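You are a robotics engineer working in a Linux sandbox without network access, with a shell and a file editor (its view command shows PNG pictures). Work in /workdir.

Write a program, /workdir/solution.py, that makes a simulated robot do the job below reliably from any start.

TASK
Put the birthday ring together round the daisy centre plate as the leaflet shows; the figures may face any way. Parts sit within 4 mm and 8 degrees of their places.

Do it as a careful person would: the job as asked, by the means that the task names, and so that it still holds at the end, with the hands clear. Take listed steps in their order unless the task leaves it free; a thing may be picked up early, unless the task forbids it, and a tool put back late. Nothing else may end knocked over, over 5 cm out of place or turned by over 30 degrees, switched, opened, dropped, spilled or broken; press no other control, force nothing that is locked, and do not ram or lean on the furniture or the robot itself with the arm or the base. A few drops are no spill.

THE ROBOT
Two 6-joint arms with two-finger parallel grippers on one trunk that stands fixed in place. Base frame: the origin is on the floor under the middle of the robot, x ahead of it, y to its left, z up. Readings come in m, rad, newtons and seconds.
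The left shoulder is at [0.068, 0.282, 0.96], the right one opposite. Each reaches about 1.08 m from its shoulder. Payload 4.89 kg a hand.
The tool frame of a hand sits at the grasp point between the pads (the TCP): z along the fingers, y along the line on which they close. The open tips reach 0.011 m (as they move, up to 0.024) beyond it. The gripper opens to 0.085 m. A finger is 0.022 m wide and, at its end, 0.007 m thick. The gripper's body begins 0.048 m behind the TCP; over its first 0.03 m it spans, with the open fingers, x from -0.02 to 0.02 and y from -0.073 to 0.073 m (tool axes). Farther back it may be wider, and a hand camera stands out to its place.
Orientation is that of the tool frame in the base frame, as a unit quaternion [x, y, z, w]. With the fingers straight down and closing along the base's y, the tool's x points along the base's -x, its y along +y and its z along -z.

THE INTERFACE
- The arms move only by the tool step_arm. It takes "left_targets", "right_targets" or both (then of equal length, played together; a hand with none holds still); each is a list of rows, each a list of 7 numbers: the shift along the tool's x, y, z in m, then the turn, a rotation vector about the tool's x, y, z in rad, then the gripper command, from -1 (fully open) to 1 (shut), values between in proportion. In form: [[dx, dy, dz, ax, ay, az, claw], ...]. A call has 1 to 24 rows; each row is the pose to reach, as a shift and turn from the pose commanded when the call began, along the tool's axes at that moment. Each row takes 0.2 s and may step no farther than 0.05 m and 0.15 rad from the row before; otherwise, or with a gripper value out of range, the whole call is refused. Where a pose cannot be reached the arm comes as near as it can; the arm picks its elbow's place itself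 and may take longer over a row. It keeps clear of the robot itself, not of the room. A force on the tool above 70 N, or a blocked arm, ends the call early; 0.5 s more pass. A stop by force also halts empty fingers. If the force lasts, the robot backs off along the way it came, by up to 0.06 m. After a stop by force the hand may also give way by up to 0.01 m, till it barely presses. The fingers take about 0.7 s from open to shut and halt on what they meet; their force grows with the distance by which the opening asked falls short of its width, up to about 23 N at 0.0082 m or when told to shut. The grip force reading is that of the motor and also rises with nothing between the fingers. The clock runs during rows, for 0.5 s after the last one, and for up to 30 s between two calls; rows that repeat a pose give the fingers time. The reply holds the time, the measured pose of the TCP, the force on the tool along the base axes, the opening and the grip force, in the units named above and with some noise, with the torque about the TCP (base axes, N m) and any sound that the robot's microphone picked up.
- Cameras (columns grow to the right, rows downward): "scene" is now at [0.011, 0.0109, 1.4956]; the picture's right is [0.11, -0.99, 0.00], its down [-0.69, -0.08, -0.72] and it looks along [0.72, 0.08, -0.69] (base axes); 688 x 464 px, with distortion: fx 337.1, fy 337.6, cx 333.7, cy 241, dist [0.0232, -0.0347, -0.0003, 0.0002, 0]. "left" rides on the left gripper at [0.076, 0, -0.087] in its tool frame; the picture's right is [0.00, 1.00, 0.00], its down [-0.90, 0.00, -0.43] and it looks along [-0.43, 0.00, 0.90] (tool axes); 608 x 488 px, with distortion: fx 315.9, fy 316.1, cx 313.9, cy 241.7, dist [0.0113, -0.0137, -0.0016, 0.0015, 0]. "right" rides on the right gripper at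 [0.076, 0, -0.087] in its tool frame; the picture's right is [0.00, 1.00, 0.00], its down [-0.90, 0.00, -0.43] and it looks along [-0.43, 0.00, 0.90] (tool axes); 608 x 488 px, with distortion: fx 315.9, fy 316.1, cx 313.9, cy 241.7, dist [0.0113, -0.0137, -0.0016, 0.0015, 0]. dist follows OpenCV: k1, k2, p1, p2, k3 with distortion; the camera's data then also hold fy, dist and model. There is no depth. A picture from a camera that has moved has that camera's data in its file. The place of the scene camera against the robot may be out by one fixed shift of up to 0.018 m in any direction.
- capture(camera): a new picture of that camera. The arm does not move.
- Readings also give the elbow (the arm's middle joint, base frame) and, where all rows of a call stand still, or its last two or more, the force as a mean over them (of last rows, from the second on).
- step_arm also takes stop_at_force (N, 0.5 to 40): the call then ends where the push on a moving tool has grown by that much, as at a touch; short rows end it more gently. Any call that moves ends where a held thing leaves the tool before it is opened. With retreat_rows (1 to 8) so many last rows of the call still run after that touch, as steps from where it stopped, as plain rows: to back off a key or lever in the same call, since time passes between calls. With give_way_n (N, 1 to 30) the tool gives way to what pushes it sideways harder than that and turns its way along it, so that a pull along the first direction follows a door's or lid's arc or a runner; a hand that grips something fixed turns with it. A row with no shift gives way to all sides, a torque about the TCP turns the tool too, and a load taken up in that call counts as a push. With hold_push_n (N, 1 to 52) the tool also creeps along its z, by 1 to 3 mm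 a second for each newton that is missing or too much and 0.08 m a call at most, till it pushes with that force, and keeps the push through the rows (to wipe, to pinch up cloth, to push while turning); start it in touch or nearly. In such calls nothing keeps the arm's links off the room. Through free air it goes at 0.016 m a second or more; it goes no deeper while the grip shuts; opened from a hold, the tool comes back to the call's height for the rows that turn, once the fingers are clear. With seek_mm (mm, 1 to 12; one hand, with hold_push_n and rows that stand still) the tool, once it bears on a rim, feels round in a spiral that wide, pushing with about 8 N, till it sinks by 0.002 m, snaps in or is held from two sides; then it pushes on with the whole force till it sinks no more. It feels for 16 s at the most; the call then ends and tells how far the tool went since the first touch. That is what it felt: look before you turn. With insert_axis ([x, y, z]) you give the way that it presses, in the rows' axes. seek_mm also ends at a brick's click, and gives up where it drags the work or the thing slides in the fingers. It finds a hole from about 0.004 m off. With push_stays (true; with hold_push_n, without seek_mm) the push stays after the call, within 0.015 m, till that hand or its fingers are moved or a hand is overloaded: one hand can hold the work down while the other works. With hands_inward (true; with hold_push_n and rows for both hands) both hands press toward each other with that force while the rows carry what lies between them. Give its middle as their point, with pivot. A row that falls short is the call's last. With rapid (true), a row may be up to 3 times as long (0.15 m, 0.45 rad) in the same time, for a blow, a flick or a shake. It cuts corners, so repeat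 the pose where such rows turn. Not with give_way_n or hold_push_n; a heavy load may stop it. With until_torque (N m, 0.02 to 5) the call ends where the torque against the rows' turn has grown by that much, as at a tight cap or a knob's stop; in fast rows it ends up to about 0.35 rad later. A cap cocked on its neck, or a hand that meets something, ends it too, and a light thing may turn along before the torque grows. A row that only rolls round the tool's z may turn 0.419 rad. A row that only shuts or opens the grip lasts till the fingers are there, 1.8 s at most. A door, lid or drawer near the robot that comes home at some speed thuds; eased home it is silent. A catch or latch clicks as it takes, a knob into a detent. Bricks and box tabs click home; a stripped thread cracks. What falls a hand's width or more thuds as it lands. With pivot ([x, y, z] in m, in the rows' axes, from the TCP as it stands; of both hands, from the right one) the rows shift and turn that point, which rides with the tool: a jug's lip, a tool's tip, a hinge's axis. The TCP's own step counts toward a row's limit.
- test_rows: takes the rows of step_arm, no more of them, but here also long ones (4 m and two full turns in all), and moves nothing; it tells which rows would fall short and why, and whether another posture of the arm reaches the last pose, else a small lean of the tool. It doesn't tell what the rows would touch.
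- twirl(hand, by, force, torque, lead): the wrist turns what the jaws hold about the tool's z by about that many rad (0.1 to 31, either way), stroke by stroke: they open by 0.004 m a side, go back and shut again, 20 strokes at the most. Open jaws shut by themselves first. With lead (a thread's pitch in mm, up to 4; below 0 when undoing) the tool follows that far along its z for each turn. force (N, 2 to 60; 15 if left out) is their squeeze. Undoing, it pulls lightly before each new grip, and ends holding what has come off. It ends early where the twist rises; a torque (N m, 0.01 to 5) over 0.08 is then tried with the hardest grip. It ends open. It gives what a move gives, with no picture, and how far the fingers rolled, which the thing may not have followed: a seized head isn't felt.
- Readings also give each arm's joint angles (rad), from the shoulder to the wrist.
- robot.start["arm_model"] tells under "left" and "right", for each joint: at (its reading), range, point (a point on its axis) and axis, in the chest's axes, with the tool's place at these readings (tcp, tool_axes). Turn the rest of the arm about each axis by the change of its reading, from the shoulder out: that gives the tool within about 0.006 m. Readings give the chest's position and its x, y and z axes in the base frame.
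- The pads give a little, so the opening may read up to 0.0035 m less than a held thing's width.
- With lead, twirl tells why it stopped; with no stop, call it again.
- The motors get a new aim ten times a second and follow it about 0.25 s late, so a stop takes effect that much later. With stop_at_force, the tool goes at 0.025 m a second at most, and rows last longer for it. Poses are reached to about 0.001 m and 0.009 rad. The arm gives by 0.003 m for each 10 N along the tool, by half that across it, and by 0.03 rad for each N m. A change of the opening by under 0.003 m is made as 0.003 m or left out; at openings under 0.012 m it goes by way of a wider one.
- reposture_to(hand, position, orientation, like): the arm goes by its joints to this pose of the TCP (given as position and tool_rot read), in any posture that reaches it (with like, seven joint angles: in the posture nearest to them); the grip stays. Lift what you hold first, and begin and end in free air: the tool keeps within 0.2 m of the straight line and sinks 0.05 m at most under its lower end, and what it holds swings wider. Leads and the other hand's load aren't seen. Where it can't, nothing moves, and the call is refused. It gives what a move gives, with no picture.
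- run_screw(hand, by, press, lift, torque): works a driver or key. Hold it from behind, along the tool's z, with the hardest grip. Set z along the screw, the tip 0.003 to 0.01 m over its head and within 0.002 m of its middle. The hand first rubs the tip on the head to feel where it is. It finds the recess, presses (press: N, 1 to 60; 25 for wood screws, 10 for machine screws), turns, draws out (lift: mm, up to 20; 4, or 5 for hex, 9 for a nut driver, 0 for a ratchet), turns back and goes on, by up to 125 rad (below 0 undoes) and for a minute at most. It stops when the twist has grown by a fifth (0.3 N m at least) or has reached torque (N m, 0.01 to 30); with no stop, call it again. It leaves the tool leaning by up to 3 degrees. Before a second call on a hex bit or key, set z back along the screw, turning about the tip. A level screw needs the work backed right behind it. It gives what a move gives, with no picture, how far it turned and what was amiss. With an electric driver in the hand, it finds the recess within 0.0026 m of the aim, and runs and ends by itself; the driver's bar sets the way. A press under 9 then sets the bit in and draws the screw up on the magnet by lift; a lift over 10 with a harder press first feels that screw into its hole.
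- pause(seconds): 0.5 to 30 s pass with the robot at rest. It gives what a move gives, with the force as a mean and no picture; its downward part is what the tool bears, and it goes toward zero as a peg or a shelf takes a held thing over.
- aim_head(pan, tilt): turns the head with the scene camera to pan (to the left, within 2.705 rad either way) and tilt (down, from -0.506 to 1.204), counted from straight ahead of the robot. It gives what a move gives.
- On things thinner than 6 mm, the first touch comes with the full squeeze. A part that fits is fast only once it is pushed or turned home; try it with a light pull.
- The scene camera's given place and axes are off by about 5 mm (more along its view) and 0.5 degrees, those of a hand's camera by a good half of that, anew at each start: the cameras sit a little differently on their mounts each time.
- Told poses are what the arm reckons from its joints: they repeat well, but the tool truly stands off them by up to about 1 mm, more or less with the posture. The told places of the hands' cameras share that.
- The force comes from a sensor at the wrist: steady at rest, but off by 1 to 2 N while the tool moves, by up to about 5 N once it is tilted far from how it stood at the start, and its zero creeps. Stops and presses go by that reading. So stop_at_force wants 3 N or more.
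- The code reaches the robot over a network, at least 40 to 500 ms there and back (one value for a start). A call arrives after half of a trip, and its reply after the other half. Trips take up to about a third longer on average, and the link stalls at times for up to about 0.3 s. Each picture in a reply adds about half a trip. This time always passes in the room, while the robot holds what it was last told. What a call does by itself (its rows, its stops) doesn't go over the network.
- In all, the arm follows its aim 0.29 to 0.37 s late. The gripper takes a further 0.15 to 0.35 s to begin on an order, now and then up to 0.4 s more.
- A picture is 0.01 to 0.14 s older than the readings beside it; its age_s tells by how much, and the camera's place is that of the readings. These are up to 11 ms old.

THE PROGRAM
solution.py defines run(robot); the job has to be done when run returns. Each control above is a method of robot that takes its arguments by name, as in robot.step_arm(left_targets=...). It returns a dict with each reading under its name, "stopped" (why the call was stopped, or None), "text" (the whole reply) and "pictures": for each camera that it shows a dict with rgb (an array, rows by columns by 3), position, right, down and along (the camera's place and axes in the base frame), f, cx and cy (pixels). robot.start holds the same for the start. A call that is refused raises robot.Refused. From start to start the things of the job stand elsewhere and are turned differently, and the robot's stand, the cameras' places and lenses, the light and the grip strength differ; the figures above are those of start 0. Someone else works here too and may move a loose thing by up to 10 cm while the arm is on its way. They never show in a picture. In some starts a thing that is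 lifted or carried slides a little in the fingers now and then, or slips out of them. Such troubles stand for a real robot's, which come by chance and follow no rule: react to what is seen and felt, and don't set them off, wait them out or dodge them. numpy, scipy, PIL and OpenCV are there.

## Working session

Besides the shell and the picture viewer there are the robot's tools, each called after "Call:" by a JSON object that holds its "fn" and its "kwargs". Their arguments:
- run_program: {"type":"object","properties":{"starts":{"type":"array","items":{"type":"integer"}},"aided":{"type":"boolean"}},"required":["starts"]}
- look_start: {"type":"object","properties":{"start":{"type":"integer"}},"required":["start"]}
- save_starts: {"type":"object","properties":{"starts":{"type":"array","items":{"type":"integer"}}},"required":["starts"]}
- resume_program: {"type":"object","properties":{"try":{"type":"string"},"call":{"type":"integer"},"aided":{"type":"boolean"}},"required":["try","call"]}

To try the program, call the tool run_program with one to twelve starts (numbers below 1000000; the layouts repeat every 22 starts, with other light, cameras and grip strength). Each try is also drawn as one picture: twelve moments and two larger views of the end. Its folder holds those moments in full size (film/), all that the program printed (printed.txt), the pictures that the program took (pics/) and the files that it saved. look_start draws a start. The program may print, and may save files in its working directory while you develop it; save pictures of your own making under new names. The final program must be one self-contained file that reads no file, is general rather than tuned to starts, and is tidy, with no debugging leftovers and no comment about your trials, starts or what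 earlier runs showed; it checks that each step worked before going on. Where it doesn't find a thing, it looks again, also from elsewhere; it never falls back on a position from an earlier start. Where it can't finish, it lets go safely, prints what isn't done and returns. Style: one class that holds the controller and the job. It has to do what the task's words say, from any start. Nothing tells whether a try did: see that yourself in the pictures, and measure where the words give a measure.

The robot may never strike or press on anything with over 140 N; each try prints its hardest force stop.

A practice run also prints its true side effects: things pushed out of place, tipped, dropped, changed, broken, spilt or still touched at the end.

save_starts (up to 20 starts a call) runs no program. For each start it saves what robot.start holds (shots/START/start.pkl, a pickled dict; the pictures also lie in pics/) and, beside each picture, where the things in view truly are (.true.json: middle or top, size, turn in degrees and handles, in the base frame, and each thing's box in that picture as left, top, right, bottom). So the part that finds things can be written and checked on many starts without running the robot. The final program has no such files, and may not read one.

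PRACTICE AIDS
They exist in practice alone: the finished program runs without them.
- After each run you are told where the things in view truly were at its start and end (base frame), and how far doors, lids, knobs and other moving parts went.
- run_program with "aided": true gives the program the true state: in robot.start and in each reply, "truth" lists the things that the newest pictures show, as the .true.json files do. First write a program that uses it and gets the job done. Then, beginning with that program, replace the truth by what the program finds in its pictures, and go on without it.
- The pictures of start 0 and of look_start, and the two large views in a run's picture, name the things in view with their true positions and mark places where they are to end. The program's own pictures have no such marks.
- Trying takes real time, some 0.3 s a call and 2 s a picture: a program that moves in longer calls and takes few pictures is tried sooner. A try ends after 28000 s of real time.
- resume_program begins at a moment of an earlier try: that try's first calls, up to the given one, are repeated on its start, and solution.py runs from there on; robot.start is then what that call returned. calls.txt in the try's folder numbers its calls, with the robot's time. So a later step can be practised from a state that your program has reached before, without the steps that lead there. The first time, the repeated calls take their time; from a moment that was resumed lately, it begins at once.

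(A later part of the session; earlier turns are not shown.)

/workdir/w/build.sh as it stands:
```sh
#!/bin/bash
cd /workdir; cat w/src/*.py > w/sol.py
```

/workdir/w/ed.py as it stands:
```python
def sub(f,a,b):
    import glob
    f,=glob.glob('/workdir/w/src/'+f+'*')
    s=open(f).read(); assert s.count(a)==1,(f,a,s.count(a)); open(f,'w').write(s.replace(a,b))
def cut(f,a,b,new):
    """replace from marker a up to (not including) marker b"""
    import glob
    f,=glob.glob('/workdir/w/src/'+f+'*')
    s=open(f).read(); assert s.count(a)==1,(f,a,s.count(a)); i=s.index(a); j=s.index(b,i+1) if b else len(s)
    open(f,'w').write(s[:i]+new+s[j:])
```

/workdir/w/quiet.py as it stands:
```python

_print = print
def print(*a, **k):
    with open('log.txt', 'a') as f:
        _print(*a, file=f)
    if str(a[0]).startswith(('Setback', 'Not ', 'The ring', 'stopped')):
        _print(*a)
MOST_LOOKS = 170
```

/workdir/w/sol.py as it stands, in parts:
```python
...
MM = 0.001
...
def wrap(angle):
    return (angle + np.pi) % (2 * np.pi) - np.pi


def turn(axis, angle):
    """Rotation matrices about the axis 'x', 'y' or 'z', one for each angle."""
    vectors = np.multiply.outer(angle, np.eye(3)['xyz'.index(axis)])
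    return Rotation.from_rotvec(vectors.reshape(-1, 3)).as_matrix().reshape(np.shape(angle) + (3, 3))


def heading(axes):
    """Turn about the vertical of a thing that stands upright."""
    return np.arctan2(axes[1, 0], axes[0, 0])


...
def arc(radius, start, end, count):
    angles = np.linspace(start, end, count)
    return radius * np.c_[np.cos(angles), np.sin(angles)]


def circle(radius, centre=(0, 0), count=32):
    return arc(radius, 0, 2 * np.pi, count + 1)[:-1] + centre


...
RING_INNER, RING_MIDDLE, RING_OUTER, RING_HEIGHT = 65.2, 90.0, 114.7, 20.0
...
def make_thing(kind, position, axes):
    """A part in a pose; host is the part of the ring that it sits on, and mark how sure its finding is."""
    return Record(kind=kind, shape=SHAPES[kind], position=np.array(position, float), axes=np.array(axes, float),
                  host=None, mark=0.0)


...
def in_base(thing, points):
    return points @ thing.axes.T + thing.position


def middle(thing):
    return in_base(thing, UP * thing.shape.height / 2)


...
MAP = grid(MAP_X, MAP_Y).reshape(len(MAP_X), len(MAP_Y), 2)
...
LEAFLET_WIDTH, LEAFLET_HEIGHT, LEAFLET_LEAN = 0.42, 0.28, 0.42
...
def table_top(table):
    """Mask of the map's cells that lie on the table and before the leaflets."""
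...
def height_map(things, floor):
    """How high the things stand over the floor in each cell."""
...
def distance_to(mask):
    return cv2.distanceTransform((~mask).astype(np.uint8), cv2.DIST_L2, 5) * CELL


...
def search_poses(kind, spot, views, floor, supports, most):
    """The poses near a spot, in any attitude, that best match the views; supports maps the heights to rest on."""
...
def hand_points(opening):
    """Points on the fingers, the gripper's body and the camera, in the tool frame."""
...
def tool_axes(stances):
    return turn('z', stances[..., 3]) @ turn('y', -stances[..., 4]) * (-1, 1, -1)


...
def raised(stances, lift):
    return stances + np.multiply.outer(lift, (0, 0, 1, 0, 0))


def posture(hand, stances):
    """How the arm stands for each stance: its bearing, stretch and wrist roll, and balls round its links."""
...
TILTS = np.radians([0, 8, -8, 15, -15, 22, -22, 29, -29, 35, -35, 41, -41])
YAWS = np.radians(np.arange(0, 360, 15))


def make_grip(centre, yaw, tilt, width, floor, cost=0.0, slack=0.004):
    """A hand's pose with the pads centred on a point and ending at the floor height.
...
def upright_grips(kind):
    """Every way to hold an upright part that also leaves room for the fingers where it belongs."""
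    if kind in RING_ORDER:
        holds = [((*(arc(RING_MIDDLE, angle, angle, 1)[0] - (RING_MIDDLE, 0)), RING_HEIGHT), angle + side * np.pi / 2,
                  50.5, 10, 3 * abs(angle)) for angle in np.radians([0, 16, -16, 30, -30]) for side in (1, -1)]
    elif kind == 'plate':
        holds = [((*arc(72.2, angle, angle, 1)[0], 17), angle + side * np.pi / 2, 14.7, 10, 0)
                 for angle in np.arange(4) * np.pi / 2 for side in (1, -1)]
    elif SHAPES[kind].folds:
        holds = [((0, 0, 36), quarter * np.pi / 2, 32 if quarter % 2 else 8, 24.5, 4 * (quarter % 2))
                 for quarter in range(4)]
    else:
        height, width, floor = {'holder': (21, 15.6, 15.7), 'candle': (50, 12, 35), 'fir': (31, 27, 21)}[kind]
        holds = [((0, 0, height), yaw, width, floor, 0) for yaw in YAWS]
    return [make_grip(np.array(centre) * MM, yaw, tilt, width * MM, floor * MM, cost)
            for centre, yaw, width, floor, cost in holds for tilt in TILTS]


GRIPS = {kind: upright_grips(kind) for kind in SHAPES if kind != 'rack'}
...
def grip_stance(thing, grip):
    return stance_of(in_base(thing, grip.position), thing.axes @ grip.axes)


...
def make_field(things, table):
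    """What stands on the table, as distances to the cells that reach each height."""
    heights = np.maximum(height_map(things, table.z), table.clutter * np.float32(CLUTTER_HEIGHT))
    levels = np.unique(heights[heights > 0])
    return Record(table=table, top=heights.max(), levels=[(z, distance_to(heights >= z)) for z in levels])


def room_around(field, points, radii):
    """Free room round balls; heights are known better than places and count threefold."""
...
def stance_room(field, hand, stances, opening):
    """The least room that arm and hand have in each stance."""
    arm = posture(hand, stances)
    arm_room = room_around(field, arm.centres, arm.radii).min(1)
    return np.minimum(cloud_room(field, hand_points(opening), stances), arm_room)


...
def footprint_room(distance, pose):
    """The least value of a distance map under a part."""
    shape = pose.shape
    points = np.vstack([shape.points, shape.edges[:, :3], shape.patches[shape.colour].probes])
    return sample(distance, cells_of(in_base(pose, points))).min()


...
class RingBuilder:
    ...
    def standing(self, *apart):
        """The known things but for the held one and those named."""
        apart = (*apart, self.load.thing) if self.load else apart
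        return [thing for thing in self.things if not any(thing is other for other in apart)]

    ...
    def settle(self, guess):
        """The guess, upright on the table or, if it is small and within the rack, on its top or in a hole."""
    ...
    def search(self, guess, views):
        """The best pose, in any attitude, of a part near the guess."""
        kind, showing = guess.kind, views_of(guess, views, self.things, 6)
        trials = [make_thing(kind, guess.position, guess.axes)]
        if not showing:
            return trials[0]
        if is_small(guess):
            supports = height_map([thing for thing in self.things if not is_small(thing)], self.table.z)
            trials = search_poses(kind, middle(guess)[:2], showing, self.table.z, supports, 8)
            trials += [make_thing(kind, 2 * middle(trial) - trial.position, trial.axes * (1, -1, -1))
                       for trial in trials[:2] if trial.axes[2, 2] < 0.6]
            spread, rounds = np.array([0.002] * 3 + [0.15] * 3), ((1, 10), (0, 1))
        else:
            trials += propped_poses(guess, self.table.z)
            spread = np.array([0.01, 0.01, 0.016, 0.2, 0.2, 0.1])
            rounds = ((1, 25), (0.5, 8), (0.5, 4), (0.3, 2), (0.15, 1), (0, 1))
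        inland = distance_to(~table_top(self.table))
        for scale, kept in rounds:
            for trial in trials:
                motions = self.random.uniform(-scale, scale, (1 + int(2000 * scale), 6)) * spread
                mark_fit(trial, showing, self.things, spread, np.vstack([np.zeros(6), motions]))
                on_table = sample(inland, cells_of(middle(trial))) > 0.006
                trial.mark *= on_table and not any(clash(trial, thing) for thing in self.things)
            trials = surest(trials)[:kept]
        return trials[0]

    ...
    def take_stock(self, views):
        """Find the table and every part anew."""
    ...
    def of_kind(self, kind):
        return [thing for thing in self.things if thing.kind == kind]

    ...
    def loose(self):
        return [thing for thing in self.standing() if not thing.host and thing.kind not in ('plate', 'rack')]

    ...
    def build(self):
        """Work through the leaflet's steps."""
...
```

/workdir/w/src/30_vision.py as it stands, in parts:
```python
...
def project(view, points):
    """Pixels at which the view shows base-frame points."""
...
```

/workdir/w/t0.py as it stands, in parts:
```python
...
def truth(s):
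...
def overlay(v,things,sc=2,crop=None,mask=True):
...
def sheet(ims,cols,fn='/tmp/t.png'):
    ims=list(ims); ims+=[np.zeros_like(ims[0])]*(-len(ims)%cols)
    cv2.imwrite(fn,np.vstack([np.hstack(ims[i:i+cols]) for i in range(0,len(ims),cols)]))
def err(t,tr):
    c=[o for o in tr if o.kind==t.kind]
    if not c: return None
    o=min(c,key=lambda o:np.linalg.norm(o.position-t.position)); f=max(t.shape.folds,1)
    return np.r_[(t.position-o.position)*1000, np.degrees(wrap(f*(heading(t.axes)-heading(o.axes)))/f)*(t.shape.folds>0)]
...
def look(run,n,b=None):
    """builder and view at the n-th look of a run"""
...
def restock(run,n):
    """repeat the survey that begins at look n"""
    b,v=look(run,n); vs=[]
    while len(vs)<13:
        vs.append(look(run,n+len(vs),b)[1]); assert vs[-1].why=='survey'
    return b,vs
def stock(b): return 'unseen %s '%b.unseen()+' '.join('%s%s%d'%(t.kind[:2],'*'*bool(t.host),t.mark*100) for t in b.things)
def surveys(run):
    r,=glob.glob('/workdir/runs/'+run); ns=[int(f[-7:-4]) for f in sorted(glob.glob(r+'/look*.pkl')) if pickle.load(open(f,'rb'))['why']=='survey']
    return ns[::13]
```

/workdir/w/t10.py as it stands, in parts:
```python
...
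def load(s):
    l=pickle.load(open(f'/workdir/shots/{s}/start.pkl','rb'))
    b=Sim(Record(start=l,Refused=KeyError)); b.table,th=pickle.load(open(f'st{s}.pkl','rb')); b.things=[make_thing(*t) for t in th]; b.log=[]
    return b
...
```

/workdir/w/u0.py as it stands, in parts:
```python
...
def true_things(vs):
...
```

```bash
cd /workdir/w; python - <<'E'
from ed import *
sub('60',"""            trials = search_poses(kind, middle(guess)[:2], showing, self.table.z, supports, 8)
            trials += [make_thing(kind, 2 * middle(trial) - trial.position, trial.axes * (1, -1, -1))
                       for trial in trials[:2] if trial.axes[2, 2] < 0.6]
""","""            poses = search_poses(kind, middle(guess)[:2], showing, self.table.z, supports, 8)
            trials += [self.settle(guess), *poses]
            trials += [make_thing(kind, 2 * middle(pose) - pose.position, pose.axes * (1, -1, -1))
                       for pose in poses[:2] if pose.axes[2, 2] < 0.6]
""")
E
./build.sh; cat > w5.py <<'E'
from u0 import *
r='033_start234'
for n in surveys(r)[:4]:
    b,vs=restock(r,n); b.look_round=lambda t:[]
    b.take_stock(vs); tr=true_things(vs); print(n,stock(b),[err(t,tr)[:3] for t in b.of_kind('candle')])
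E
python w5.py; grep -v -E "feel|confirm|load" ../runs/033_start240/log.txt | cut -c1-170 | head -30; cat t10.py
```

```text
1 unseen [] ra88 pl90 ye92 or95 bl95 gr93 ho88 ho86 ho85 ho85 fi82 he81 la75 da79 ca90 ca85 ca76 ca72 [array([-0.01, -0.19, -0.96]), array([-0.1 , -0.15, -0.97]), array([ 0.18, -0.08, -1.15]), array([ 0.14,  0.03, -1.34])]
68 unseen [] ra90 pl95 ye*92 or*92 bl*87 gr*85 ho*82 ho*87 ho*91 ho*93 fi88 he*86 la81 da*84 ca86 ca76 ca76 ca71 [array([-0.07, -0.11, -0.77]), array([-0.11,  0.11, -0.38]), array([-0.27, -0.15, -0.9 ]), array([-0.24,  0.28, -0.78])]
89 unseen [] ra91 pl94 ye*93 or*90 bl*87 gr*86 ho*80 ho*90 ho*90 ho*92 fi87 he*87 la82 da*80 ca85 ca79 ca78 ca73 [array([ 0.06,  0.07, -0.72]), array([ 0.07, -0.  , -0.83]), array([ 0.12,  0.34, -1.22]), array([ 0.14,  0.13, -1.15])]
109 unseen [] ra84 pl94 ye*89 or*93 bl*87 gr*82 ho*83 ho*89 ho*91 ho*90 fi87 he*87 la77 da*81 ca87 ca84 ca78 ca75 [array([ 0.07,  0.07, -0.63]), array([-0.06,  0.03, -1.12]), array([ 0.03,  0.02, -0.92]), array([ 0.01,  0.25, -1.38])]
  58.4 stock z 0.7404 unseen [] ra86 pl87 ye90 or92 bl94 gr93 ho86 ho83 ho82 ho82 fi70 he82 la79 da82 ca86 ca84 ca75 ca73
  58.4 MOVE green left to plate cost 1.9 [874.1 377.2] [731.9 131.8] [57.6  0. ] [-117.3   -0. ]
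 112.2 MOVE yellow left to plate cost 0.6 [675.  301.1] [826.3  45.9] [94.4  0. ] [2.8 0. ]
 147.8 MOVE blue left to plate cost 0.4 [773.1 343.7] [818.3 225.9] [-90.1  -8. ] [ 2.8 -8. ]
Setback: the orange cannot be reached
 237.4 stock z 0.7404 unseen [] ra87 pl83 ye*88 or90 bl*83 gr*78 ho86 ho84 ho83 ho81 fi67 he92 la77 da87 ca89 ca83 ca77 ca73
Setback: the orange cannot be reached
 307.7 stock z 0.7404 unseen [] ra89 pl87 ye*83 or94 bl*85 gr*79 ho84 ho81 ho77 ho76 fi70 he91 la80 da83 ca82 ca80 ca77 ca74
Setback: the orange cannot be reached
 376.8 stock z 0.7404 unseen [] ra88 pl90 ye*87 or91 bl*86 gr*80 ho86 ho85 ho81 ho79 fi64 he89 la80 da82 ca90 ca83 ca82 ca77
 376.8 MOVE orange left to table cost 5.2 [1007.3  385.6] [888. 332.] [31.5 29. ] [ 1. 29.]
 417.7 MOVE orange left to plate cost 0.7 [887.9 331.9] [912.  140.1] [-15.1  -8. ] [92.9 -8. ]
 449.0 MOVE holder left to orange cost 0.3 [687.9  -5.3] [907.3 104.9] [-27.5   8. ] [15.  8.]
 483.8 MOVE holder left to green cost 0.1 [685.8 157.6] [737.9 165.8] [-16.1   0. ] [-45.   0.]
 515.9 MOVE holder left to blue cost 0.8 [882.7   1.5] [853.8 219.5] [-48.   8.] [-0.  8.]
 543.5 MOVE holder right to yellow cost 0.0 [ 873.2 -357.2] [792.9  51. ] [-8.8  0. ] [30.  0.]
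 576.5 MOVE daisy right to yellow cost 0.8 [ 928.7 -187.5] [861.5  53.6] [44.2 15. ] [15. 15.]
 605.6 MOVE heart right to green cost 0.1 [ 785.5 -303.3] [740.2  97. ] [49.6  0. ] [30.  0.]
 634.2 MOVE ladybird left to orange cost 1.9 [969.1  53.8] [903.9 173.8] [-26.8  22. ] [-0. 22.]
 671.1 MOVE fir left to blue cost 0.0 [659.2 -85.4] [784.4 216.9] [-25.9   0. ] [-0.  0.]
 701.1 MOVE candle left to holder cost 0.8 [856.9 -66.7] [853.2 220.4] [-20.2  15. ] [ 0. 15.]
 729.5 MOVE candle left to holder cost 1.7 [ 856.8 -119.9] [907.3 104.9] [-21.6  22. ] [-15.  22.]
 757.5 MOVE candle right to holder cost 0.2 [ 856.5 -226. ] [737.1 164.3] [7.4 8. ] [30.  8.]
 790.4 MOVE candle right to holder cost 0.1 [ 856.7 -173. ] [792.6  50.6] [2. 0.] [30.  0.]
 878.1 stock z 0.7404 unseen [] ra92 pl92 ye*85 or*85 bl*80 gr*72 ho*83 ho*86 ho*91 ho*89 fi*70 he*81 la*64 da*73 ca*82 ca*81 ca*84 ca*79
The ring is complete.
from t0 import *
class Sim(RingBuilder):
    def carry(self,m):
        st=grip_stance(m.thing,m.grip); en=grip_stance(m.goal,m.grip)
        self.log.append('%s%s:%s%.1f(%d)'%(m.thing.kind[:3],'' if m.host else 'PULL' if not m.grip.width else '>>',m.hand[0],m.cost,np.degrees(st[4])))
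        m.thing.position,m.thing.axes,m.thing.host=m.goal.position.copy(),m.goal.axes.copy(),m.host
def load(s):
    l=pickle.load(open(f'/workdir/shots/{s}/start.pkl','rb'))
    b=Sim(Record(start=l,Refused=KeyError)); b.table,th=pickle.load(open(f'st{s}.pkl','rb')); b.things=[make_thing(*t) for t in th]; b.log=[]
    return b
if __name__=='__main__':
  for s in map(int,sys.argv[1:]):
    t0=time.time(); b=load(s)
    try: b.build()
    except RuntimeError as e: b.log.append('ERR '+str(e))
    print(s,'%.0fs'%(time.time()-t0),' '.join(b.log),flush=True)
```

```bash
cd /workdir/w; cat > w6.py <<'E'
from t0 import *
def plot(b,fn='a.png',extra=()):
    im=np.full(MAP.shape[:2]+(3,),60,np.uint8); im[table_top(b.table)]=170; im[b.table.clutter]=(100,100,200)
    h=height_map(b.things,b.table.z); im[h>0]=np.c_[255-h[h>0]*3000,h[h>0]*3000,0*h[h>0]]
    for e in extra: im[height_map([e],b.table.z)>0]=(0,0,255)
    return cv2.resize(im[::-1,::-1],None,fx=1.5,fy=1.5,interpolation=cv2.INTER_NEAREST)
if __name__=='__main__':
    n=surveys('033_start240')[2]
    b,v=look('033_start240',n); o,=b.of_kind('orange'); cv2.imwrite('a.png',plot(b))
    print(o.position,np.degrees(heading(o.axes)),b.table.left,[(l.position,np.degrees(heading(l.axes))) for l in b.table.leaflets])
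    f=make_field(b.standing(o),b.table)
    rows=[]
    for g in GRIPS['orange']:
        s=grip_stance(o,g); s[3]=wrap(s[3])
        a=posture('left',s[None]); al=posture('left',raised(s[None],.105))
        rows.append([np.degrees(s[3]),np.degrees(s[4]),g.cost,a.stretch[0]*1000,al.stretch[0]*1000,a.roll[0],stance_room(f,'left',s[None],g.width+.012)[0]*1000])
    rows=np.array(rows); print(rows[(rows[:,4]<825)&(rows[:,6]>-15)])
E
python w6.py
```

```text
[1.01 0.39 0.74] -74.52335600520692 0.496000000000001 [(array([1.03, 0.11, 0.74]), np.float64(1.90833280887811e-14)), (array([ 1.05, -0.54,  0.74]), np.float64(1.90833280887811e-14))]
[[  15.48    8.      0.    806.43  818.09    0.17  -13.89]
 [  15.48   15.      0.    778.71  788.54    0.17   -8.74]
 [  15.48   22.      0.    753.51  760.86    0.17   -3.98]
 [  15.48   29.      0.    732.3   736.52    0.17   -5.28]
 [  15.48   35.      0.    718.5   719.53    0.16   -1.61]
 [  15.48   41.      0.    707.69  705.14    0.15    1.8 ]
 [-164.52   -8.      0.    806.43  818.09    2.97  -13.89]
 [-164.52  -15.      0.    778.71  788.54    2.97   -8.74]
 [-164.52  -22.      0.    753.51  760.86    2.97   -3.98]
 [-164.52  -29.      0.    732.3   736.52    2.98   -5.28]
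 [-164.52  -35.      0.    718.5   719.53    2.98   -1.61]
 [-164.52  -41.      0.    707.69  705.14    2.99    1.8 ]
 [  31.48   15.      0.84  809.22  818.97    0.45   -4.64]
 [  31.48   22.      0.84  787.37  794.84    0.45    0.85]
 [  31.48   29.      0.84  769.17  773.73    0.44    2.58]
 [  31.48   35.      0.84  757.54  759.14    0.43    2.21]
 [  31.48   41.      0.84  748.77  747.02    0.41    0.92]
 [-148.52  -15.      0.84  809.22  818.97    2.69   -4.64]
 [-148.52  -22.      0.84  787.37  794.84    2.69    0.85]
 [-148.52  -29.      0.84  769.17  773.73    2.7     2.58]
 [-148.52  -35.      0.84  757.54  759.14    2.71    2.21]
 [-148.52  -41.      0.84  748.77  747.02    2.73    0.92]
 [  45.48   29.      1.57  803.49  808.69    0.69   -4.35]
 [  45.48   35.      1.57  794.25  796.74    0.67   -4.65]
 [  45.48   41.      1.57  787.56  786.95    0.65   -4.42]
 [-134.52  -29.      1.57  803.49  808.69    2.45   -4.35]
 [-134.52  -35.      1.57  794.25  796.74    2.47   -4.65]
 [-134.52  -41.      1.57  787.56  786.95    2.49   -4.42]]
```

View /workdir/w/a.png

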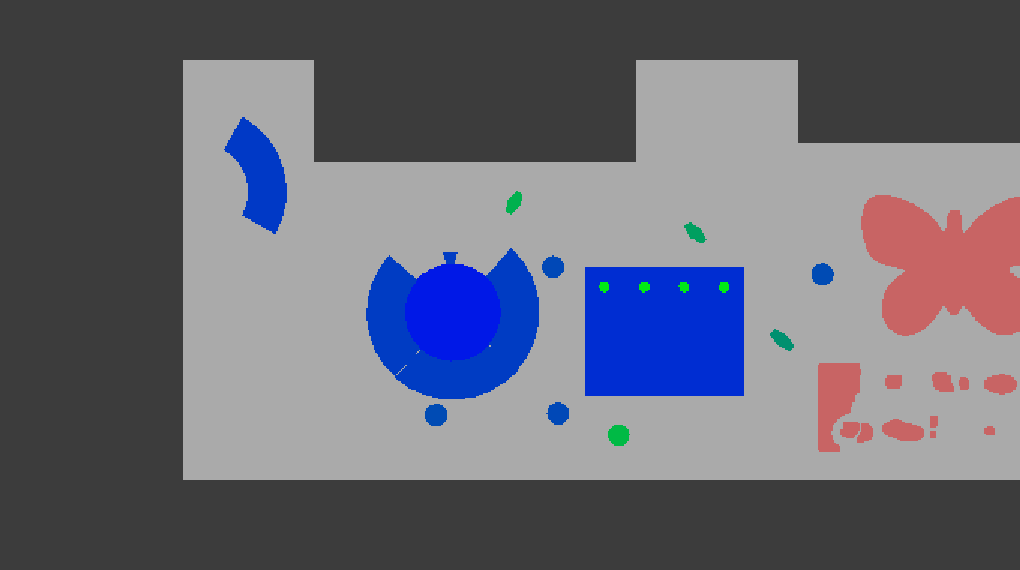

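```bash
cd /workdir/w; python -c "
from t0 import *
import os
for s in sorted(int(x) for x in os.listdir('../shots') if x.isdigit()):
    if s%22 in(14,20) and s<2300: print(s,s%22,[(t.kind,t.position[:2]*1000,round(np.degrees(heading(t.axes)))) for t in truth(s) if t.kind in('plate','orange')])
"; ls st*.pkl | wc -l; python - <<'E'
import json
for s in (108,130,152):
    for f in ('scene','left'):
        for t in json.load(open(f'/workdir/shots/{s}/pics/000_{f}.true.json'))['things']:
            if 'leaf' in t['name']: print(s,t)
E
```

```text
14 14 [('plate', array([819., 167.]), 0), ('orange', array([967.5, 338. ]), 0)]
58 14 [('plate', array([819., 167.]), 0), ('orange', array([967.5, 338. ]), 0)]
102 14 [('plate', array([819., 167.]), 0), ('orange', array([967.5, 338. ]), 0)]
108 20 [('plate', array([822., 137.]), 93), ('orange', array([1007.62,  386.87]), -74)]
124 14 [('plate', array([819., 167.]), 0), ('orange', array([967.5, 338. ]), 0)]
130 20 [('plate', array([822., 137.]), 93), ('orange', array([1007.62,  387.87]), -74)]
146 14 [('plate', array([819., 167.]), 0), ('orange', array([967.5, 338. ]), 0)]
152 20 [('plate', array([822., 137.]), 93), ('orange', array([1007.62,  387.87]), -74)]
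234 14 [('plate', array([819., 167.]), 0), ('orange', array([967.5, 338. ]), 0)]
2214 14 [('plate', array([819., 167.]), 0), ('orange', array([967.5, 338. ]), 0)]
2236 14 [('plate', array([819., 167.]), 0), ('orange', array([967.5, 338. ]), 0)]
2258 14 [('plate', array([819., 167.]), 0), ('orange', array([967.5, 338. ]), 0)]
2280 14 [('plate', array([819., 167.]), 0), ('orange', array([967.5, 338. ]), 0)]
40
```

```bash
cd /workdir/w; cat > w7.py <<'E'
from w6 import *
import re
log=open('../runs/033_start240/log.txt').read(); i=log.index('MOVE orange'); print(log[i:i+900])
n=int(re.search(r'#(\d+) load',log[i:]).group(1))
ims=[]
for m in (n-1,n):
    b,v=look('033_start240',m); im=overlay(v,[],1.5,mask=False)
    l=b.table.leaflets[0]
    pts=np.array([[LEAFLET_LEAN*z,s*LEAFLET_WIDTH/2,z] for s in (1,) for z in np.arange(0,.28,.005)]+[[0,y,0] for y in np.arange(-.21,.21,.005)])
    for p in project(v,in_base(l,pts)): cv2.circle(im,tuple(int(q) for q in p*1.5),2,(0,0,255),-1)
    ims.append(im)
sheet(ims,2,'a.png')
o,=b.of_kind('orange'); b.load=None
f=make_field(b.standing(o),b.table)
for a in (0,8,12,16,20,24,30):
  for tilt in (22,29,35,41,47):
    angle=np.radians(a)
    g=make_grip(np.array((*(arc(RING_MIDDLE, angle, angle, 1)[0] - (RING_MIDDLE, 0)), RING_HEIGHT))*MM,angle+np.pi/2,np.radians(tilt),.0505,.01)
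    s=grip_stance(o,g); P=hand_points(.0625); r=room_around(f,P@tool_axes(s).T+s[:3],0.); arm=posture('left',s[None]); ra=room_around(f,arm.centres,arm.radii)[0]
    print(a,tilt,'hand %.1f'%(r.min()*1000),P[r.argmin()]*1000,(P@tool_axes(s).T+s[:3])[r.argmin()]*1000,'arm %.1f'%(ra.min()*1000),ra.argmin(),'%.0f'%(arm.stretch[0]*1000))
E
python w7.py
```

```text
MOVE orange left to table cost 5.2 [1007.3  385.6] [888. 332.] [31.5 29. ] [ 1. 29.]
 396.4   #65 confirm orange True 0.95/167 moved [ 0.5  1.5 -0.3] err [ 0.2  0.2 -0.1 -0.6] tilt 0
 400.3   feel -0.3 [-0.2  0.7]  [ 2.   0.4 -1.7]
 402.8   #66 load 0.8098591549295775 moved [ 0.3 -0.5  0.1] [-0.1 -0.2 -0.1] err [-0.1 -0.  -0.3 -0.2] tilt 0 open 50.4
 409.4   #67 load 0.9295774647887324 moved [-0.6 -0.1 -0.1] [-0.  -0.1  0.1] err [ 0.   0.   0.2 -0.1] tilt 0 open 50.4
 414.1   feel 2.0 [0.2 0.2]  [1.2 0.4 2.4]
 417.7   #68 confirm orange True 0.93/167 moved [-0.4 -0.4 -0.5] err [ 0.3  0.1 -0.1 -0.1] tilt 0
 417.7 MOVE orange left to plate cost 0.7 [887.9 331.9] [912.  140.1] [-15.1  -8. ] [92.9 -8. ]
 424.2   #69 confirm orange True 0.97/160 moved [-0.  -0.   0.1] err [ 0.3  0.1 -0.  -0.1] tilt 0
 428.3   feel -0.8 [0.4 0.1]  [0.3 0.5 0.2]
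 430.8   #70 load 0.9787234042553191 moved [-0.2 
0 22 hand 13.3 [  5.5  -45.25  11.41] [1013.57  342.29  760.99] arm -4.9 7 754
0 29 hand 13.4 [  5.5  -45.25  11.41] [1013.79  342.35  761.09] arm -6.2 6 733
0 35 hand 13.7 [  5.5  -45.25  11.41] [1015.19  342.74  761.04] arm -2.5 6 719
0 41 hand 13.0 [ 11.   -45.25  11.41] [1012.23  341.91  757.28] arm 1.0 6 708
0 47 hand 13.3 [ 11.   -45.25  11.41] [1013.56  342.28  756.58] arm 4.1 6 701
8 22 hand 6.6 [-10.   -62.25 -27.59] [1038.42  332.21  802.91] arm 0.2 7 771
8 29 hand 5.1 [-20.   -62.25 -27.59] [1041.97  333.77  807.5 ] arm 2.3 6 751
8 35 hand 8.0 [-20.   -62.25 -27.59] [1038.84  332.4   807.57] arm 8.2 6 738
8 41 hand 11.0 [-20.   -62.25 -27.59] [1035.38  330.88  807.01] arm 13.8 6 728
8 47 hand 13.7 [-20.   -62.25 -27.59] [1031.89  329.35  805.83] arm 18.9 6 721
12 22 hand 3.7 [  0.   -62.25 -27.59] [1039.97  332.1   799.18] arm 2.2 7 779
12 29 hand 5.2 [-10.   -62.25 -27.59] [1043.87  334.15  802.66] arm 9.5 6 760
12 35 hand 3.8 [-10.   -62.25 -27.59] [1041.33  332.82  801.85] arm 12.8 6 748
12 41 hand 5.5 [-10.   -62.25 -27.59] [1038.55  331.36  800.46] arm 19.4 6 738
12 47 hand 4.5 [-20.   -62.25 -27.59] [1041.89  333.1   805.81] arm 25.5 6 732
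16 22 hand 2.5 [ 10.   -62.25 -27.59] [1041.85  331.54  795.46] arm 3.9 7 788
16 29 hand 2.6 [ 10.   -62.25 -27.59] [1038.57  329.52  793.04] arm 12.9 7 770
16 35 hand 3.0 [ 10.   -62.25 -27.59] [1037.06  328.59  790.44] arm 16.9 6 758
16 41 hand 2.6 [  0.   -62.25 -27.59] [1041.94  331.59  793.92] arm 24.4 6 749
16 47 hand 1.3 [  0.   -62.25 -27.59] [1039.92  330.35  791.23] arm 31.5 6 744
20 22 hand 1.6 [ 20.   -62.25 -27.59] [1044.11  330.56  791.74] arm 5.1 7 797
20 29 hand -0.4 [ 20.   -62.25 -27.59] [1041.41  328.62  788.21] arm 15.3 7 780
20 35 hand -1.1 [ 20.   -62.25 -27.59] [1040.41  327.91  784.73] arm 20.4 6 768
20 41 hand -1.8 [ 20.   -62.25 -27.59] [1039.42  327.2   780.86] arm 28.9 6 760
20 47 hand -2.3 [ 20.   -62.25 -27.59] [1038.68  326.66  776.66] arm 36.8 6 755
24 22 hand 0.6 [ 20.   -64.33 -44.39] [1050.55  329.61  807.33] arm 5.9 7 806
24 29 hand -0.9 [ 20.   -64.33 -44.39] [1046.56  326.3   802.94] arm 17.1 7 789
24 35 hand -0.7 [ 20.   -64.33 -44.39] [1044.46  324.56  798.53] arm 25.3 6 779
24 41 hand -0.7 [ 20.   -64.33 -44.39] [1042.45  322.89  793.59] arm 32.8 6 771
24 47 hand -1.3 [ 20.   -64.33 -44.39] [1040.76  321.49  788.17] arm 41.5 6 767
30 22 hand 0.8 [ 20.  -68.5 -78. ] [1059.64  325.69  838.54] arm 6.5 7 819
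30 29 hand -2.5 [ 20.   -66.42 -61.2 ] [1057.55  326.53  817.65] arm 19.0 7 804
30 35 hand -4.7 [ 20.   -66.42 -61.2 ] [1054.6   323.51  812.32] arm 28.7 7 795
30 41 hand -4.4 [ 20.   -66.42 -61.2 ] [1051.8   320.64  806.31] arm 37.3 6 788
30 47 hand -4.8 [ 20.   -66.42 -61.2 ] [1049.37  318.16  799.67] arm 46.7 7 784
```

View /workdir/w/a.png

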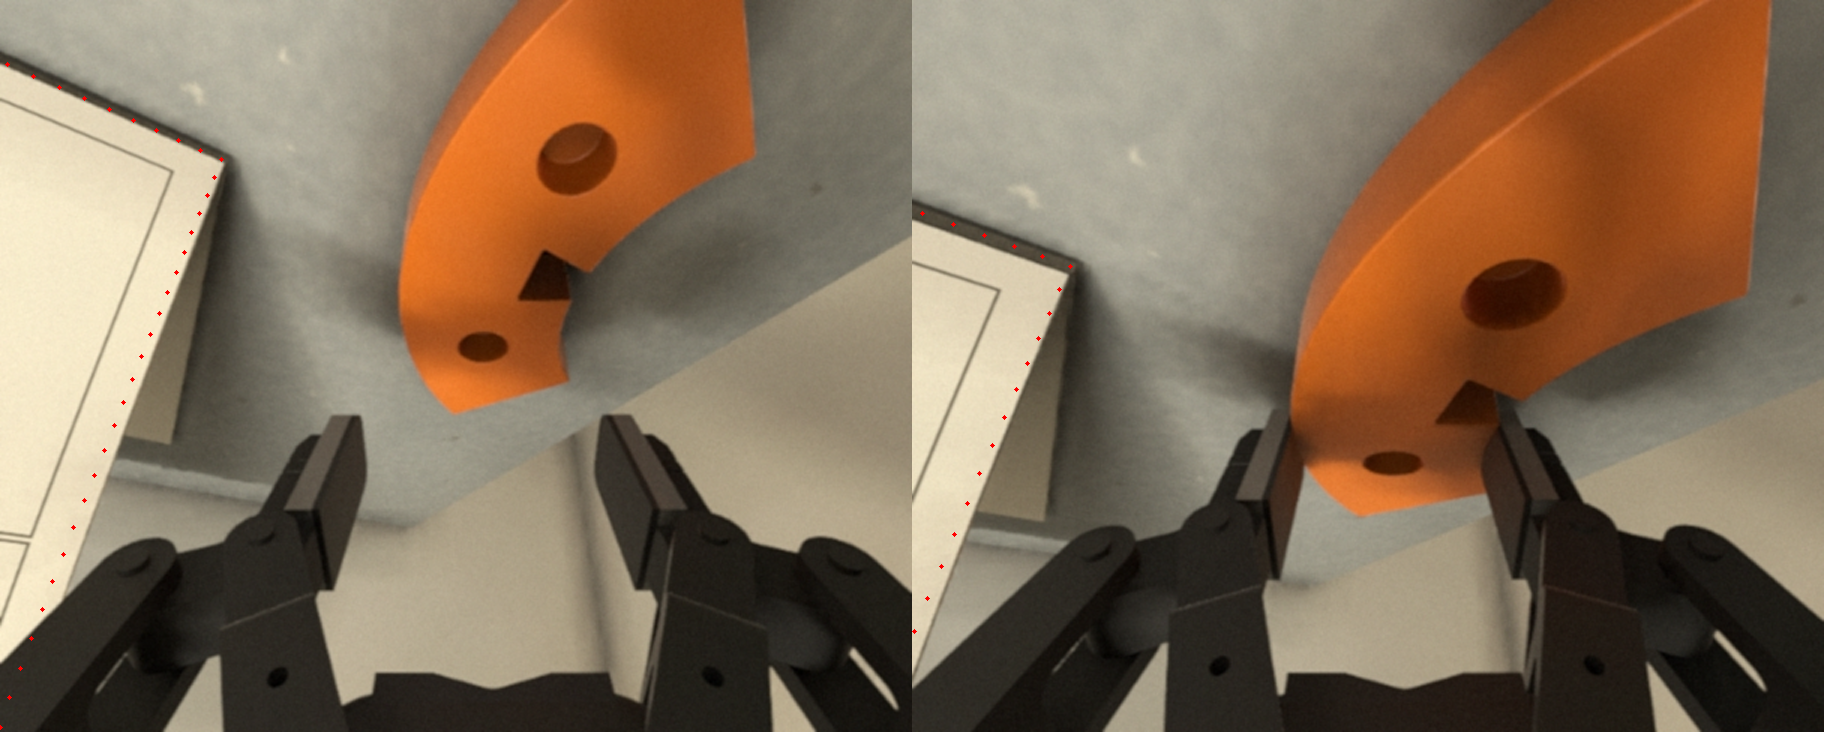

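```bash
cd /workdir/w; python - <<'E'
from ed import *
sub('40',"""                  50.5, 10, 3 * abs(angle)) for angle in np.radians([0, 16, -16, 30, -30]) for side in (1, -1)]""",
"""                  50.5, 10, cost) for degrees, cost in PIECE_HOLDS.items()
                 for angle in np.unique(np.radians([degrees, -degrees])) for side in (1, -1)]""")
sub('40',"""YAWS = np.radians(np.arange(0, 360, 15))
""","""YAWS = np.radians(np.arange(0, 360, 15))
# Costs of holding a piece so many degrees from its middle; at 8 the inner pad overhangs the notch.
PIECE_HOLDS = {0: 0.0, 8: 2.5, 16: 0.85, 30: 1.6}
""")
E
./build.sh; cat > w8.py <<'E'
"""planner under disturbed layouts"""
from t10 import *
from w6 import plot
import re
def layout(s):
    if s<20: return load(s)
    r='033_start%d'%(220+s); n=int(re.search(r'#(\d+) confirm',open(f'../runs/{r}/log.txt').read()).group(1))
    o,v=look(r,n); b=load(0); b.table,b.things=o.table,o.things; return b
def shove(b,t,rng):
    room=distance_to((height_map(b.standing(t),b.table.z)>0)|b.table.clutter|~table_top(b.table)|(MAP[...,0]>1.1))
    for _ in range(200):
        p=make_thing(t.kind,t.position+turn('z',rng.uniform(0,6.3))[:,0]*rng.uniform(.04,.1),turn('z',rng.uniform(-.3,.3))@t.axes)
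        if footprint_room(room,p)>0.01: t.position,t.axes=p.position,p.axes; return
def trial(seed):
    rng=np.random.default_rng(seed); b=layout(seed%22)
    for l in b.table.leaflets: l.position[:2]+=rng.uniform(-1,1,2)*(.002,.006)
    b.table.left+=rng.uniform(-.003,.003)
    ts=[t for t in b.loose() if t.kind!='candle']; moved=[]
    for i in rng.choice(len(ts),2,replace=False): shove(b,ts[i],rng); moved.append((ts[i].kind,ts[i].position[:2]))
    t0=time.time()
    try: b.build()
    except RuntimeError as e:
        print(seed,seed%22,'ERR',e,moved,' '.join(b.log[-9:]),flush=True); cv2.imwrite(f'/tmp/p{seed}.png',plot(b)); return 0,time.time()-t0
    return len(b.log),time.time()-t0
if __name__=='__main__':
    from multiprocessing import Pool
    r=np.array(Pool(2).map(trial,range(int(sys.argv[1]),int(sys.argv[2])),1)); print(r[:,0].astype(int),r[:,1].max(),r[:,1].mean())
E
time OMP_NUM_THREADS=1 timeout 570 python w8.py 0 88
```

```text
real	9m30.009s
user	0m0.397s
sys	0m0.037s
```

```bash
cd /workdir/w; pkill -f w8.py; sed -i 's/    return len(b.log),time.time()-t0/    print(seed,len(b.log),round(time.time()-t0),end="; ",flush=True); return len(b.log),time.time()-t0/' w8.py; sed -i 's/Pool(2)/Pool(1)/' w8.py; (OMP_NUM_THREADS=1 OPENBLAS_NUM_THREADS=1 nohup nice -n 19 python w8.py 0 132 > /tmp/w8.log 2>&1 &) ; cat sol.py dbg.py quiet.py > ../solution.py; sleep 60; cat /tmp/w8.log
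```

```text
0 19 18; 1 17 12; 2 20 19; 3 16 11; 
```

Call:
{"fn": "run_program", "kwargs": {"starts": [234,240,108], "aided": true}}

```text
start 234: the program ran to its end; ended at 709 s after 398 calls; force stops 0; side effects: none; picture: runs/036_start234/film.png
truly, at the start (base frame, m): daisy centre plate middle [0.819, 0.167, 0.75], turned 0.0 degrees; green ring piece middle [0.85, 0.345, 0.75], turned 0.0 degrees; brass candle holder middle [0.948, 0.165, 0.752], turned -70.0 degrees; cream candle middle [0.863, -0.084, 0.779], turned -86.0 degrees; heart figure middle [0.651, -0.024, 0.764], turned 67.0 degrees; yellow ring piece middle [0.677, 0.339, 0.75], turned 2.0 degrees; brass candle holder middle [0.634, -0.284, 0.752], turned -107.0 degrees; cream candle middle [0.867, -0.137, 0.779], turned -86.0 degrees; daisy figure middle [0.982, -0.049, 0.767], turned -66.0 degrees; orange ring piece middle [0.958, 0.338, 0.75], turned 0.0 degrees; brass candle holder middle [0.702, -0.008, 0.752], turned -73.0 degrees; cream candle middle [0.871, -0.19, 0.779], turned -86.0 degrees; ladybird figure middle [0.908, 0.028, 0.77], turned -101.0 degrees; blue ring piece middle [0.764, 0.345, 0.75], turned 0.0 degrees; brass candle holder middle [0.662, -0.108, 0.752], turned 111.0 degrees; cream candle middle [0.875, -0.243, 0.779], turned -86.0 degrees
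truly, at the end (base frame, m): daisy centre plate middle [0.819, 0.166, 0.75], turned 0.0 degrees; green ring piece middle [0.737, 0.166, 0.75], turned 180.0 degrees; brass candle holder middle [0.853, 0.249, 0.759], turned -55.0 degrees; cream candle middle [0.902, 0.131, 0.787], turned -74.0 degrees; heart figure middle [0.735, 0.131, 0.771], turned 31.0 degrees; yellow ring piece middle [0.819, 0.086, 0.75], turned -90.0 degrees; brass candle holder middle [0.785, 0.084, 0.759], turned -81.0 degrees; cream candle middle [0.853, 0.249, 0.787], turned -48.0 degrees; daisy figure middle [0.853, 0.084, 0.774], turned -15.0 degrees; orange ring piece middle [0.9, 0.166, 0.75], turned 0.0 degrees; brass candle holder middle [0.735, 0.2, 0.759], turned -45.0 degrees; cream candle middle [0.785, 0.084, 0.787], turned -67.0 degrees; ladybird figure middle [0.902, 0.2, 0.777], turned 0.0 degrees; blue ring piece middle [0.818, 0.247, 0.75], turned 90.0 degrees; brass candle holder middle [0.902, 0.131, 0.759], turned 143.0 degrees; cream candle middle [0.735, 0.2, 0.787], turned -45.0 degrees
The ring is complete.

start 240: the program ran to its end; ended at 683 s after 340 calls; force stops 0; side effects: none; picture: runs/036_start240/film.png
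truly, at the start (base frame, m): daisy centre plate middle [0.822, 0.137, 0.75], turned 93.0 degrees; green ring piece middle [0.865, 0.379, 0.75], turned -2.0 degrees; brass candle holder middle [0.688, -0.004, 0.752], turned -100.0 degrees; cream candle middle [0.857, -0.066, 0.779], turned -90.0 degrees; heart figure middle [0.786, -0.303, 0.764], turned 49.0 degrees; yellow ring piece middle [0.666, 0.301, 0.75], turned 5.0 degrees; brass candle holder middle [0.686, 0.158, 0.752], turned -108.0 degrees; cream candle middle [0.857, -0.119, 0.779], turned -90.0 degrees; daisy figure middle [0.929, -0.187, 0.767], turned 45.0 degrees; orange ring piece middle [1.005, 0.396, 0.75], turned -74.0 degrees; brass candle holder middle [0.883, 0.002, 0.752], turned -101.0 degrees; cream candle middle [0.857, -0.172, 0.779], turned -90.0 degrees; ladybird figure middle [0.969, 0.054, 0.77], turned -29.0 degrees; blue ring piece middle [0.764, 0.345, 0.75], turned 0.0 degrees; brass candle holder middle [0.874, -0.357, 0.752], turned -16.0 degrees; cream candle middle [0.857, -0.225, 0.779], turned -90.0 degrees
truly, at the end (base frame, m): daisy centre plate middle [0.823, 0.136, 0.75], turned 93.0 degrees; green ring piece middle [0.742, 0.132, 0.75], turned -177.0 degrees; brass candle holder middle [0.908, 0.105, 0.759], turned -50.0 degrees; cream candle middle [0.854, 0.221, 0.787], turned -68.0 degrees; heart figure middle [0.741, 0.097, 0.771], turned 30.0 degrees; yellow ring piece middle [0.827, 0.056, 0.75], turned -87.0 degrees; brass candle holder middle [0.738, 0.167, 0.759], turned -140.0 degrees; cream candle middle [0.909, 0.105, 0.787], turned -76.0 degrees; daisy figure middle [0.861, 0.055, 0.774], turned 15.0 degrees; orange ring piece middle [0.904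, 0.14, 0.75], turned 3.0 degrees; brass candle holder middle [0.854, 0.221, 0.759], turned -55.0 degrees; cream candle middle [0.738, 0.167, 0.787], turned -65.0 degrees; ladybird figure middle [0.904, 0.174, 0.777], turned 0.0 degrees; blue ring piece middle [0.82, 0.217, 0.75], turned 93.0 degrees; brass candle holder middle [0.793, 0.051, 0.759], turned 9.0 degrees; cream candle middle [0.793, 0.051, 0.787], turned -58.0 degrees
The ring is complete.

start 108: the program ran to its end; ended at 621 s after 340 calls; force stops 0; side effects: none; picture: runs/036_start108/film.png
truly, at the start (base frame, m): daisy centre plate middle [0.822, 0.137, 0.75], turned 93.0 degrees; green ring piece middle [0.865, 0.379, 0.75], turned -2.0 degrees; brass candle holder middle [0.688, -0.004, 0.752], turned -100.0 degrees; cream candle middle [0.857, -0.066, 0.779], turned -90.0 degrees; heart figure middle [0.786, -0.303, 0.764], turned 49.0 degrees; yellow ring piece middle [0.666, 0.301, 0.75], turned 5.0 degrees; brass candle holder middle [0.686, 0.158, 0.752], turned -108.0 degrees; cream candle middle [0.857, -0.119, 0.779], turned -90.0 degrees; daisy figure middle [0.929, -0.187, 0.767], turned 45.0 degrees; orange ring piece middle [1.005, 0.396, 0.75], turned -74.0 degrees; brass candle holder middle [0.883, 0.002, 0.752], turned -101.0 degrees; cream candle middle [0.857, -0.172, 0.779], turned -90.0 degrees; ladybird figure middle [0.969, 0.054, 0.77], turned -29.0 degrees; blue ring piece middle [0.764, 0.345, 0.75], turned 0.0 degrees; brass candle holder middle [0.874, -0.357, 0.752], turned -16.0 degrees; cream candle middle [0.857, -0.225, 0.779], turned -90.0 degrees
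truly, at the end (base frame, m): daisy centre plate middle [0.823, 0.137, 0.75], turned 93.0 degrees; green ring piece middle [0.742, 0.133, 0.75], turned -177.0 degrees; brass candle holder middle [0.907, 0.106, 0.759], turned -54.0 degrees; cream candle middle [0.855, 0.222, 0.787], turned -68.0 degrees; heart figure middle [0.741, 0.098, 0.771], turned 29.0 degrees; yellow ring piece middle [0.828, 0.056, 0.75], turned -87.0 degrees; brass candle holder middle [0.738, 0.168, 0.759], turned -138.0 degrees; cream candle middle [0.908, 0.107, 0.787], turned -82.0 degrees; daisy figure middle [0.862, 0.056, 0.774], turned 15.0 degrees; orange ring piece middle [0.904, 0.141, 0.75], turned 3.0 degrees; brass candle holder middle [0.854, 0.222, 0.759], turned -53.0 degrees; cream candle middle [0.738, 0.168, 0.787], turned -72.0 degrees; ladybird figure middle [0.904, 0.175, 0.777], turned 0.0 degrees; blue ring piece middle [0.82, 0.218, 0.75], turned 93.0 degrees; brass candle holder middle [0.794, 0.052, 0.759], turned 9.0 degrees; cream candle middle [0.794, 0.053, 0.787], turned -61.0 degrees
The ring is complete.
```

```bash
cd /workdir/w; for s in 240 108; do grep -A7 "MOVE orange" ../runs/036_start$s/log.txt | cut -c1-150; done; grep -E "stock|close" ../runs/036_start234/log.txt; cat /tmp/w8.log
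```

```text
 148.2 MOVE orange left to table cost 5.5 [1007.4  385.8] [888. 332.] [23.5 35. ] [ 8. 35.]
 158.9   #22 confirm orange True 0.95/173 moved [-0.1  1.1 -0.1] err [-0.2  0.1 -0.2 -0.7] tilt 0
 162.7   feel 0.2 [ 0.3 -0.4]  [ 2.  -0.2 -1.4]
 165.3   #23 load 0.8013698630136986 moved [-0.1  0.  -0.2] [0.1 0.1 0.1] err [-1.  -0.3  0.   0.3] tilt 0 open 50.0
 171.9   #24 load 0.8698630136986302 moved [-0.2 -0.   0.4] [ 0.2 -0.1  0.2] err [ 0.5  0.1 -0.3 -0.3] tilt 1 open 50.0
 176.6   feel 1.4 [-0.1  0.2]  [2.1 1.  1.1]
 179.8   #25 confirm orange True 0.94/172 moved [-0.5 -0.2 -0.7] err [-0.4 -0.4 -0.3  0.1] tilt 0
 179.8 MOVE blue left to plate cost 1.3 [773.  343.7] [818.3 225.7] [-106.1   -8. ] [-13.2  -8. ]
--
 215.2 MOVE orange left to plate cost 0.8 [887.6 332.2] [912.5 139.7] [ 0.1 -8. ] [92.7 -8. ]
 221.1   #30 confirm orange True 0.98/161 moved [ 0.4 -0.5  0.3] err [-0.1 -0.8  0.   0.3] tilt 0
 225.2   feel -0.2 [-0.3 -0.7]  [0.2 0.5 0.5]
 227.1   #31 load 1.0 moved [-0.  -0.2 -0. ] [ 0.1 -0.1 -0.5] err [-0.2 -0.6  0.1 -0.1] tilt 0 open 50.8
 235.5   #32 load 0.875 moved [ 0.3  0.1 -0.2] [-0.   0.2  0. ] err [-0.5 -0.3  0.6 -0.1] tilt 0 open 50.8
 235.5   #32 confirm plate True 0.94/153 moved [-0.4  0.1  0.2] err [-0.7 -0.4 -0.1 -0.3] tilt 0
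 241.7   feel 2.5 [0.7 0.9]  [1.5 0.3 2.3]
 245.4   #33 confirm plate True 0.93/204 moved [1.1 0.3 0.1] err [-0.7 -1.  -0.  -0.3] tilt 0
 136.5 MOVE orange left to table cost 5.3 [1007.5  386.9] [888. 332.] [23.5 35. ] [ 8. 35.]
 146.2   #22 confirm orange True 0.93/169 moved [-0.1 -0.1 -0.1] err [-0.1  0.  -0.2 -0.6] tilt 0
 149.4   feel 0.2 [-0.2 -0.1]  [-1.2  0.5 -0.1]
 151.7   #23 load 0.7202797202797203 moved [ 0.  -0.1  0. ] [ 0.1 -0.2  0. ] err [-0.2  0.1 -0.2  0.1] tilt 0 open 49.5
 157.6   #24 load 0.7464788732394366 moved [-0.1 -0.2 -0.1] [ 0.1 -0.   0. ] err [-0.5  0.1 -0.1 -0.9] tilt 0 open 49.5
 161.8   feel 2.0 [ 0.3 -0. ]  [-1.5 -0.5  3. ]
 165.2   #25 confirm orange True 0.92/171 moved [-0.4  0.4 -0.2] err [-0.2 -0.3 -0.2 -0.7] tilt 0
 165.2 MOVE blue left to plate cost 1.3 [772.9 344.6] [818.2 226.5] [-106.2   -8. ] [-13.2  -8. ]
--
 196.4 MOVE orange left to plate cost 0.6 [887.9 332.2] [912.5 140.9] [ 0.3 -8. ] [92.8 -8. ]
 201.6   #30 confirm orange True 1.00/154 moved [ 0.3 -0.2  0. ] err [ 0.1 -0.5 -0.2 -0.4] tilt 0
 205.1   feel -0.5 [ 0.2 -0.2]  [-0.1  0.2  0.6]
 207.3   #31 load 0.979381443298969 moved [ 0.1 -0.4 -0.1] [ 0.   0.1 -0.4] err [-0.  -0.  -0.  -0.1] tilt 0 open 50.7
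 214.8   #32 load 0.8585858585858586 moved [-0.2  0.3  0.5] [ 0.  -0.  -0.2] err [-0.6 -0.2 -1.1 -0. ] tilt 0 open 50.7
 214.8   #32 confirm plate True 0.91/161 moved [-0.8  0.1  0.1] err [-1.2 -0.5 -0.4 -0. ] tilt 0
 220.6   feel 2.3 [ 0.5 -0.2]  [-1.2  0.3  3.3]
 223.9   #33 confirm plate True 0.92/211 moved [0.7 0.2 0. ] err [-0.4 -0.3 -0.4 -0.2] tilt 0
  52.3 stock z 0.7397 unseen [] ra89 pl90 ye91 or95 bl95 gr94 ho90 ho86 ho86 ho84 fi80 he81 la75 da77 ca89 ca85 ca78 ca77
 699.7 stock z 0.7397 unseen [] ra92 pl92 ye*90 or*87 bl*81 gr*83 ho*87 ho*87 ho*93 ho*91 fi*68 he*87 la*75 da*82 ca*82 ca*85 ca*92 ca*86
0 19 18; 1 17 12; 2 20 19; 3 16 11; 4 18 16; 5 20 25; 6 19 16; 7 17 14; 8 19 26; 9 18 19; 10 17 13; 11 20 16; 12 18 14; 13 17 12; 14 20 16; 15 17 14; 16 17 11; 17 18 13; 18 19 25; 19 19 13; 20 18 15; 21 18 16; 22 18 16; 23 17 12; 24 19 17; 25 16 13; 26 18 16; 27 21 19; 28 19 17; 29 17 11; 30 20 21; 31 17 12; 32 17 13; 33 19 11; 34 17 13; 35 19 15; 36 20 16; 37 17 15; 38 17 13; 39 19 15; 40 18 26; 41 18 14; 42 18 15; 43 18 16; 44 19 19; 45 17 12; 46 20 21; 47 16 12; 48 18 16; 49 22 28; 50 18 16; 51 17 12; 52 20 21; 53 18 20; 54 17 14; 
```

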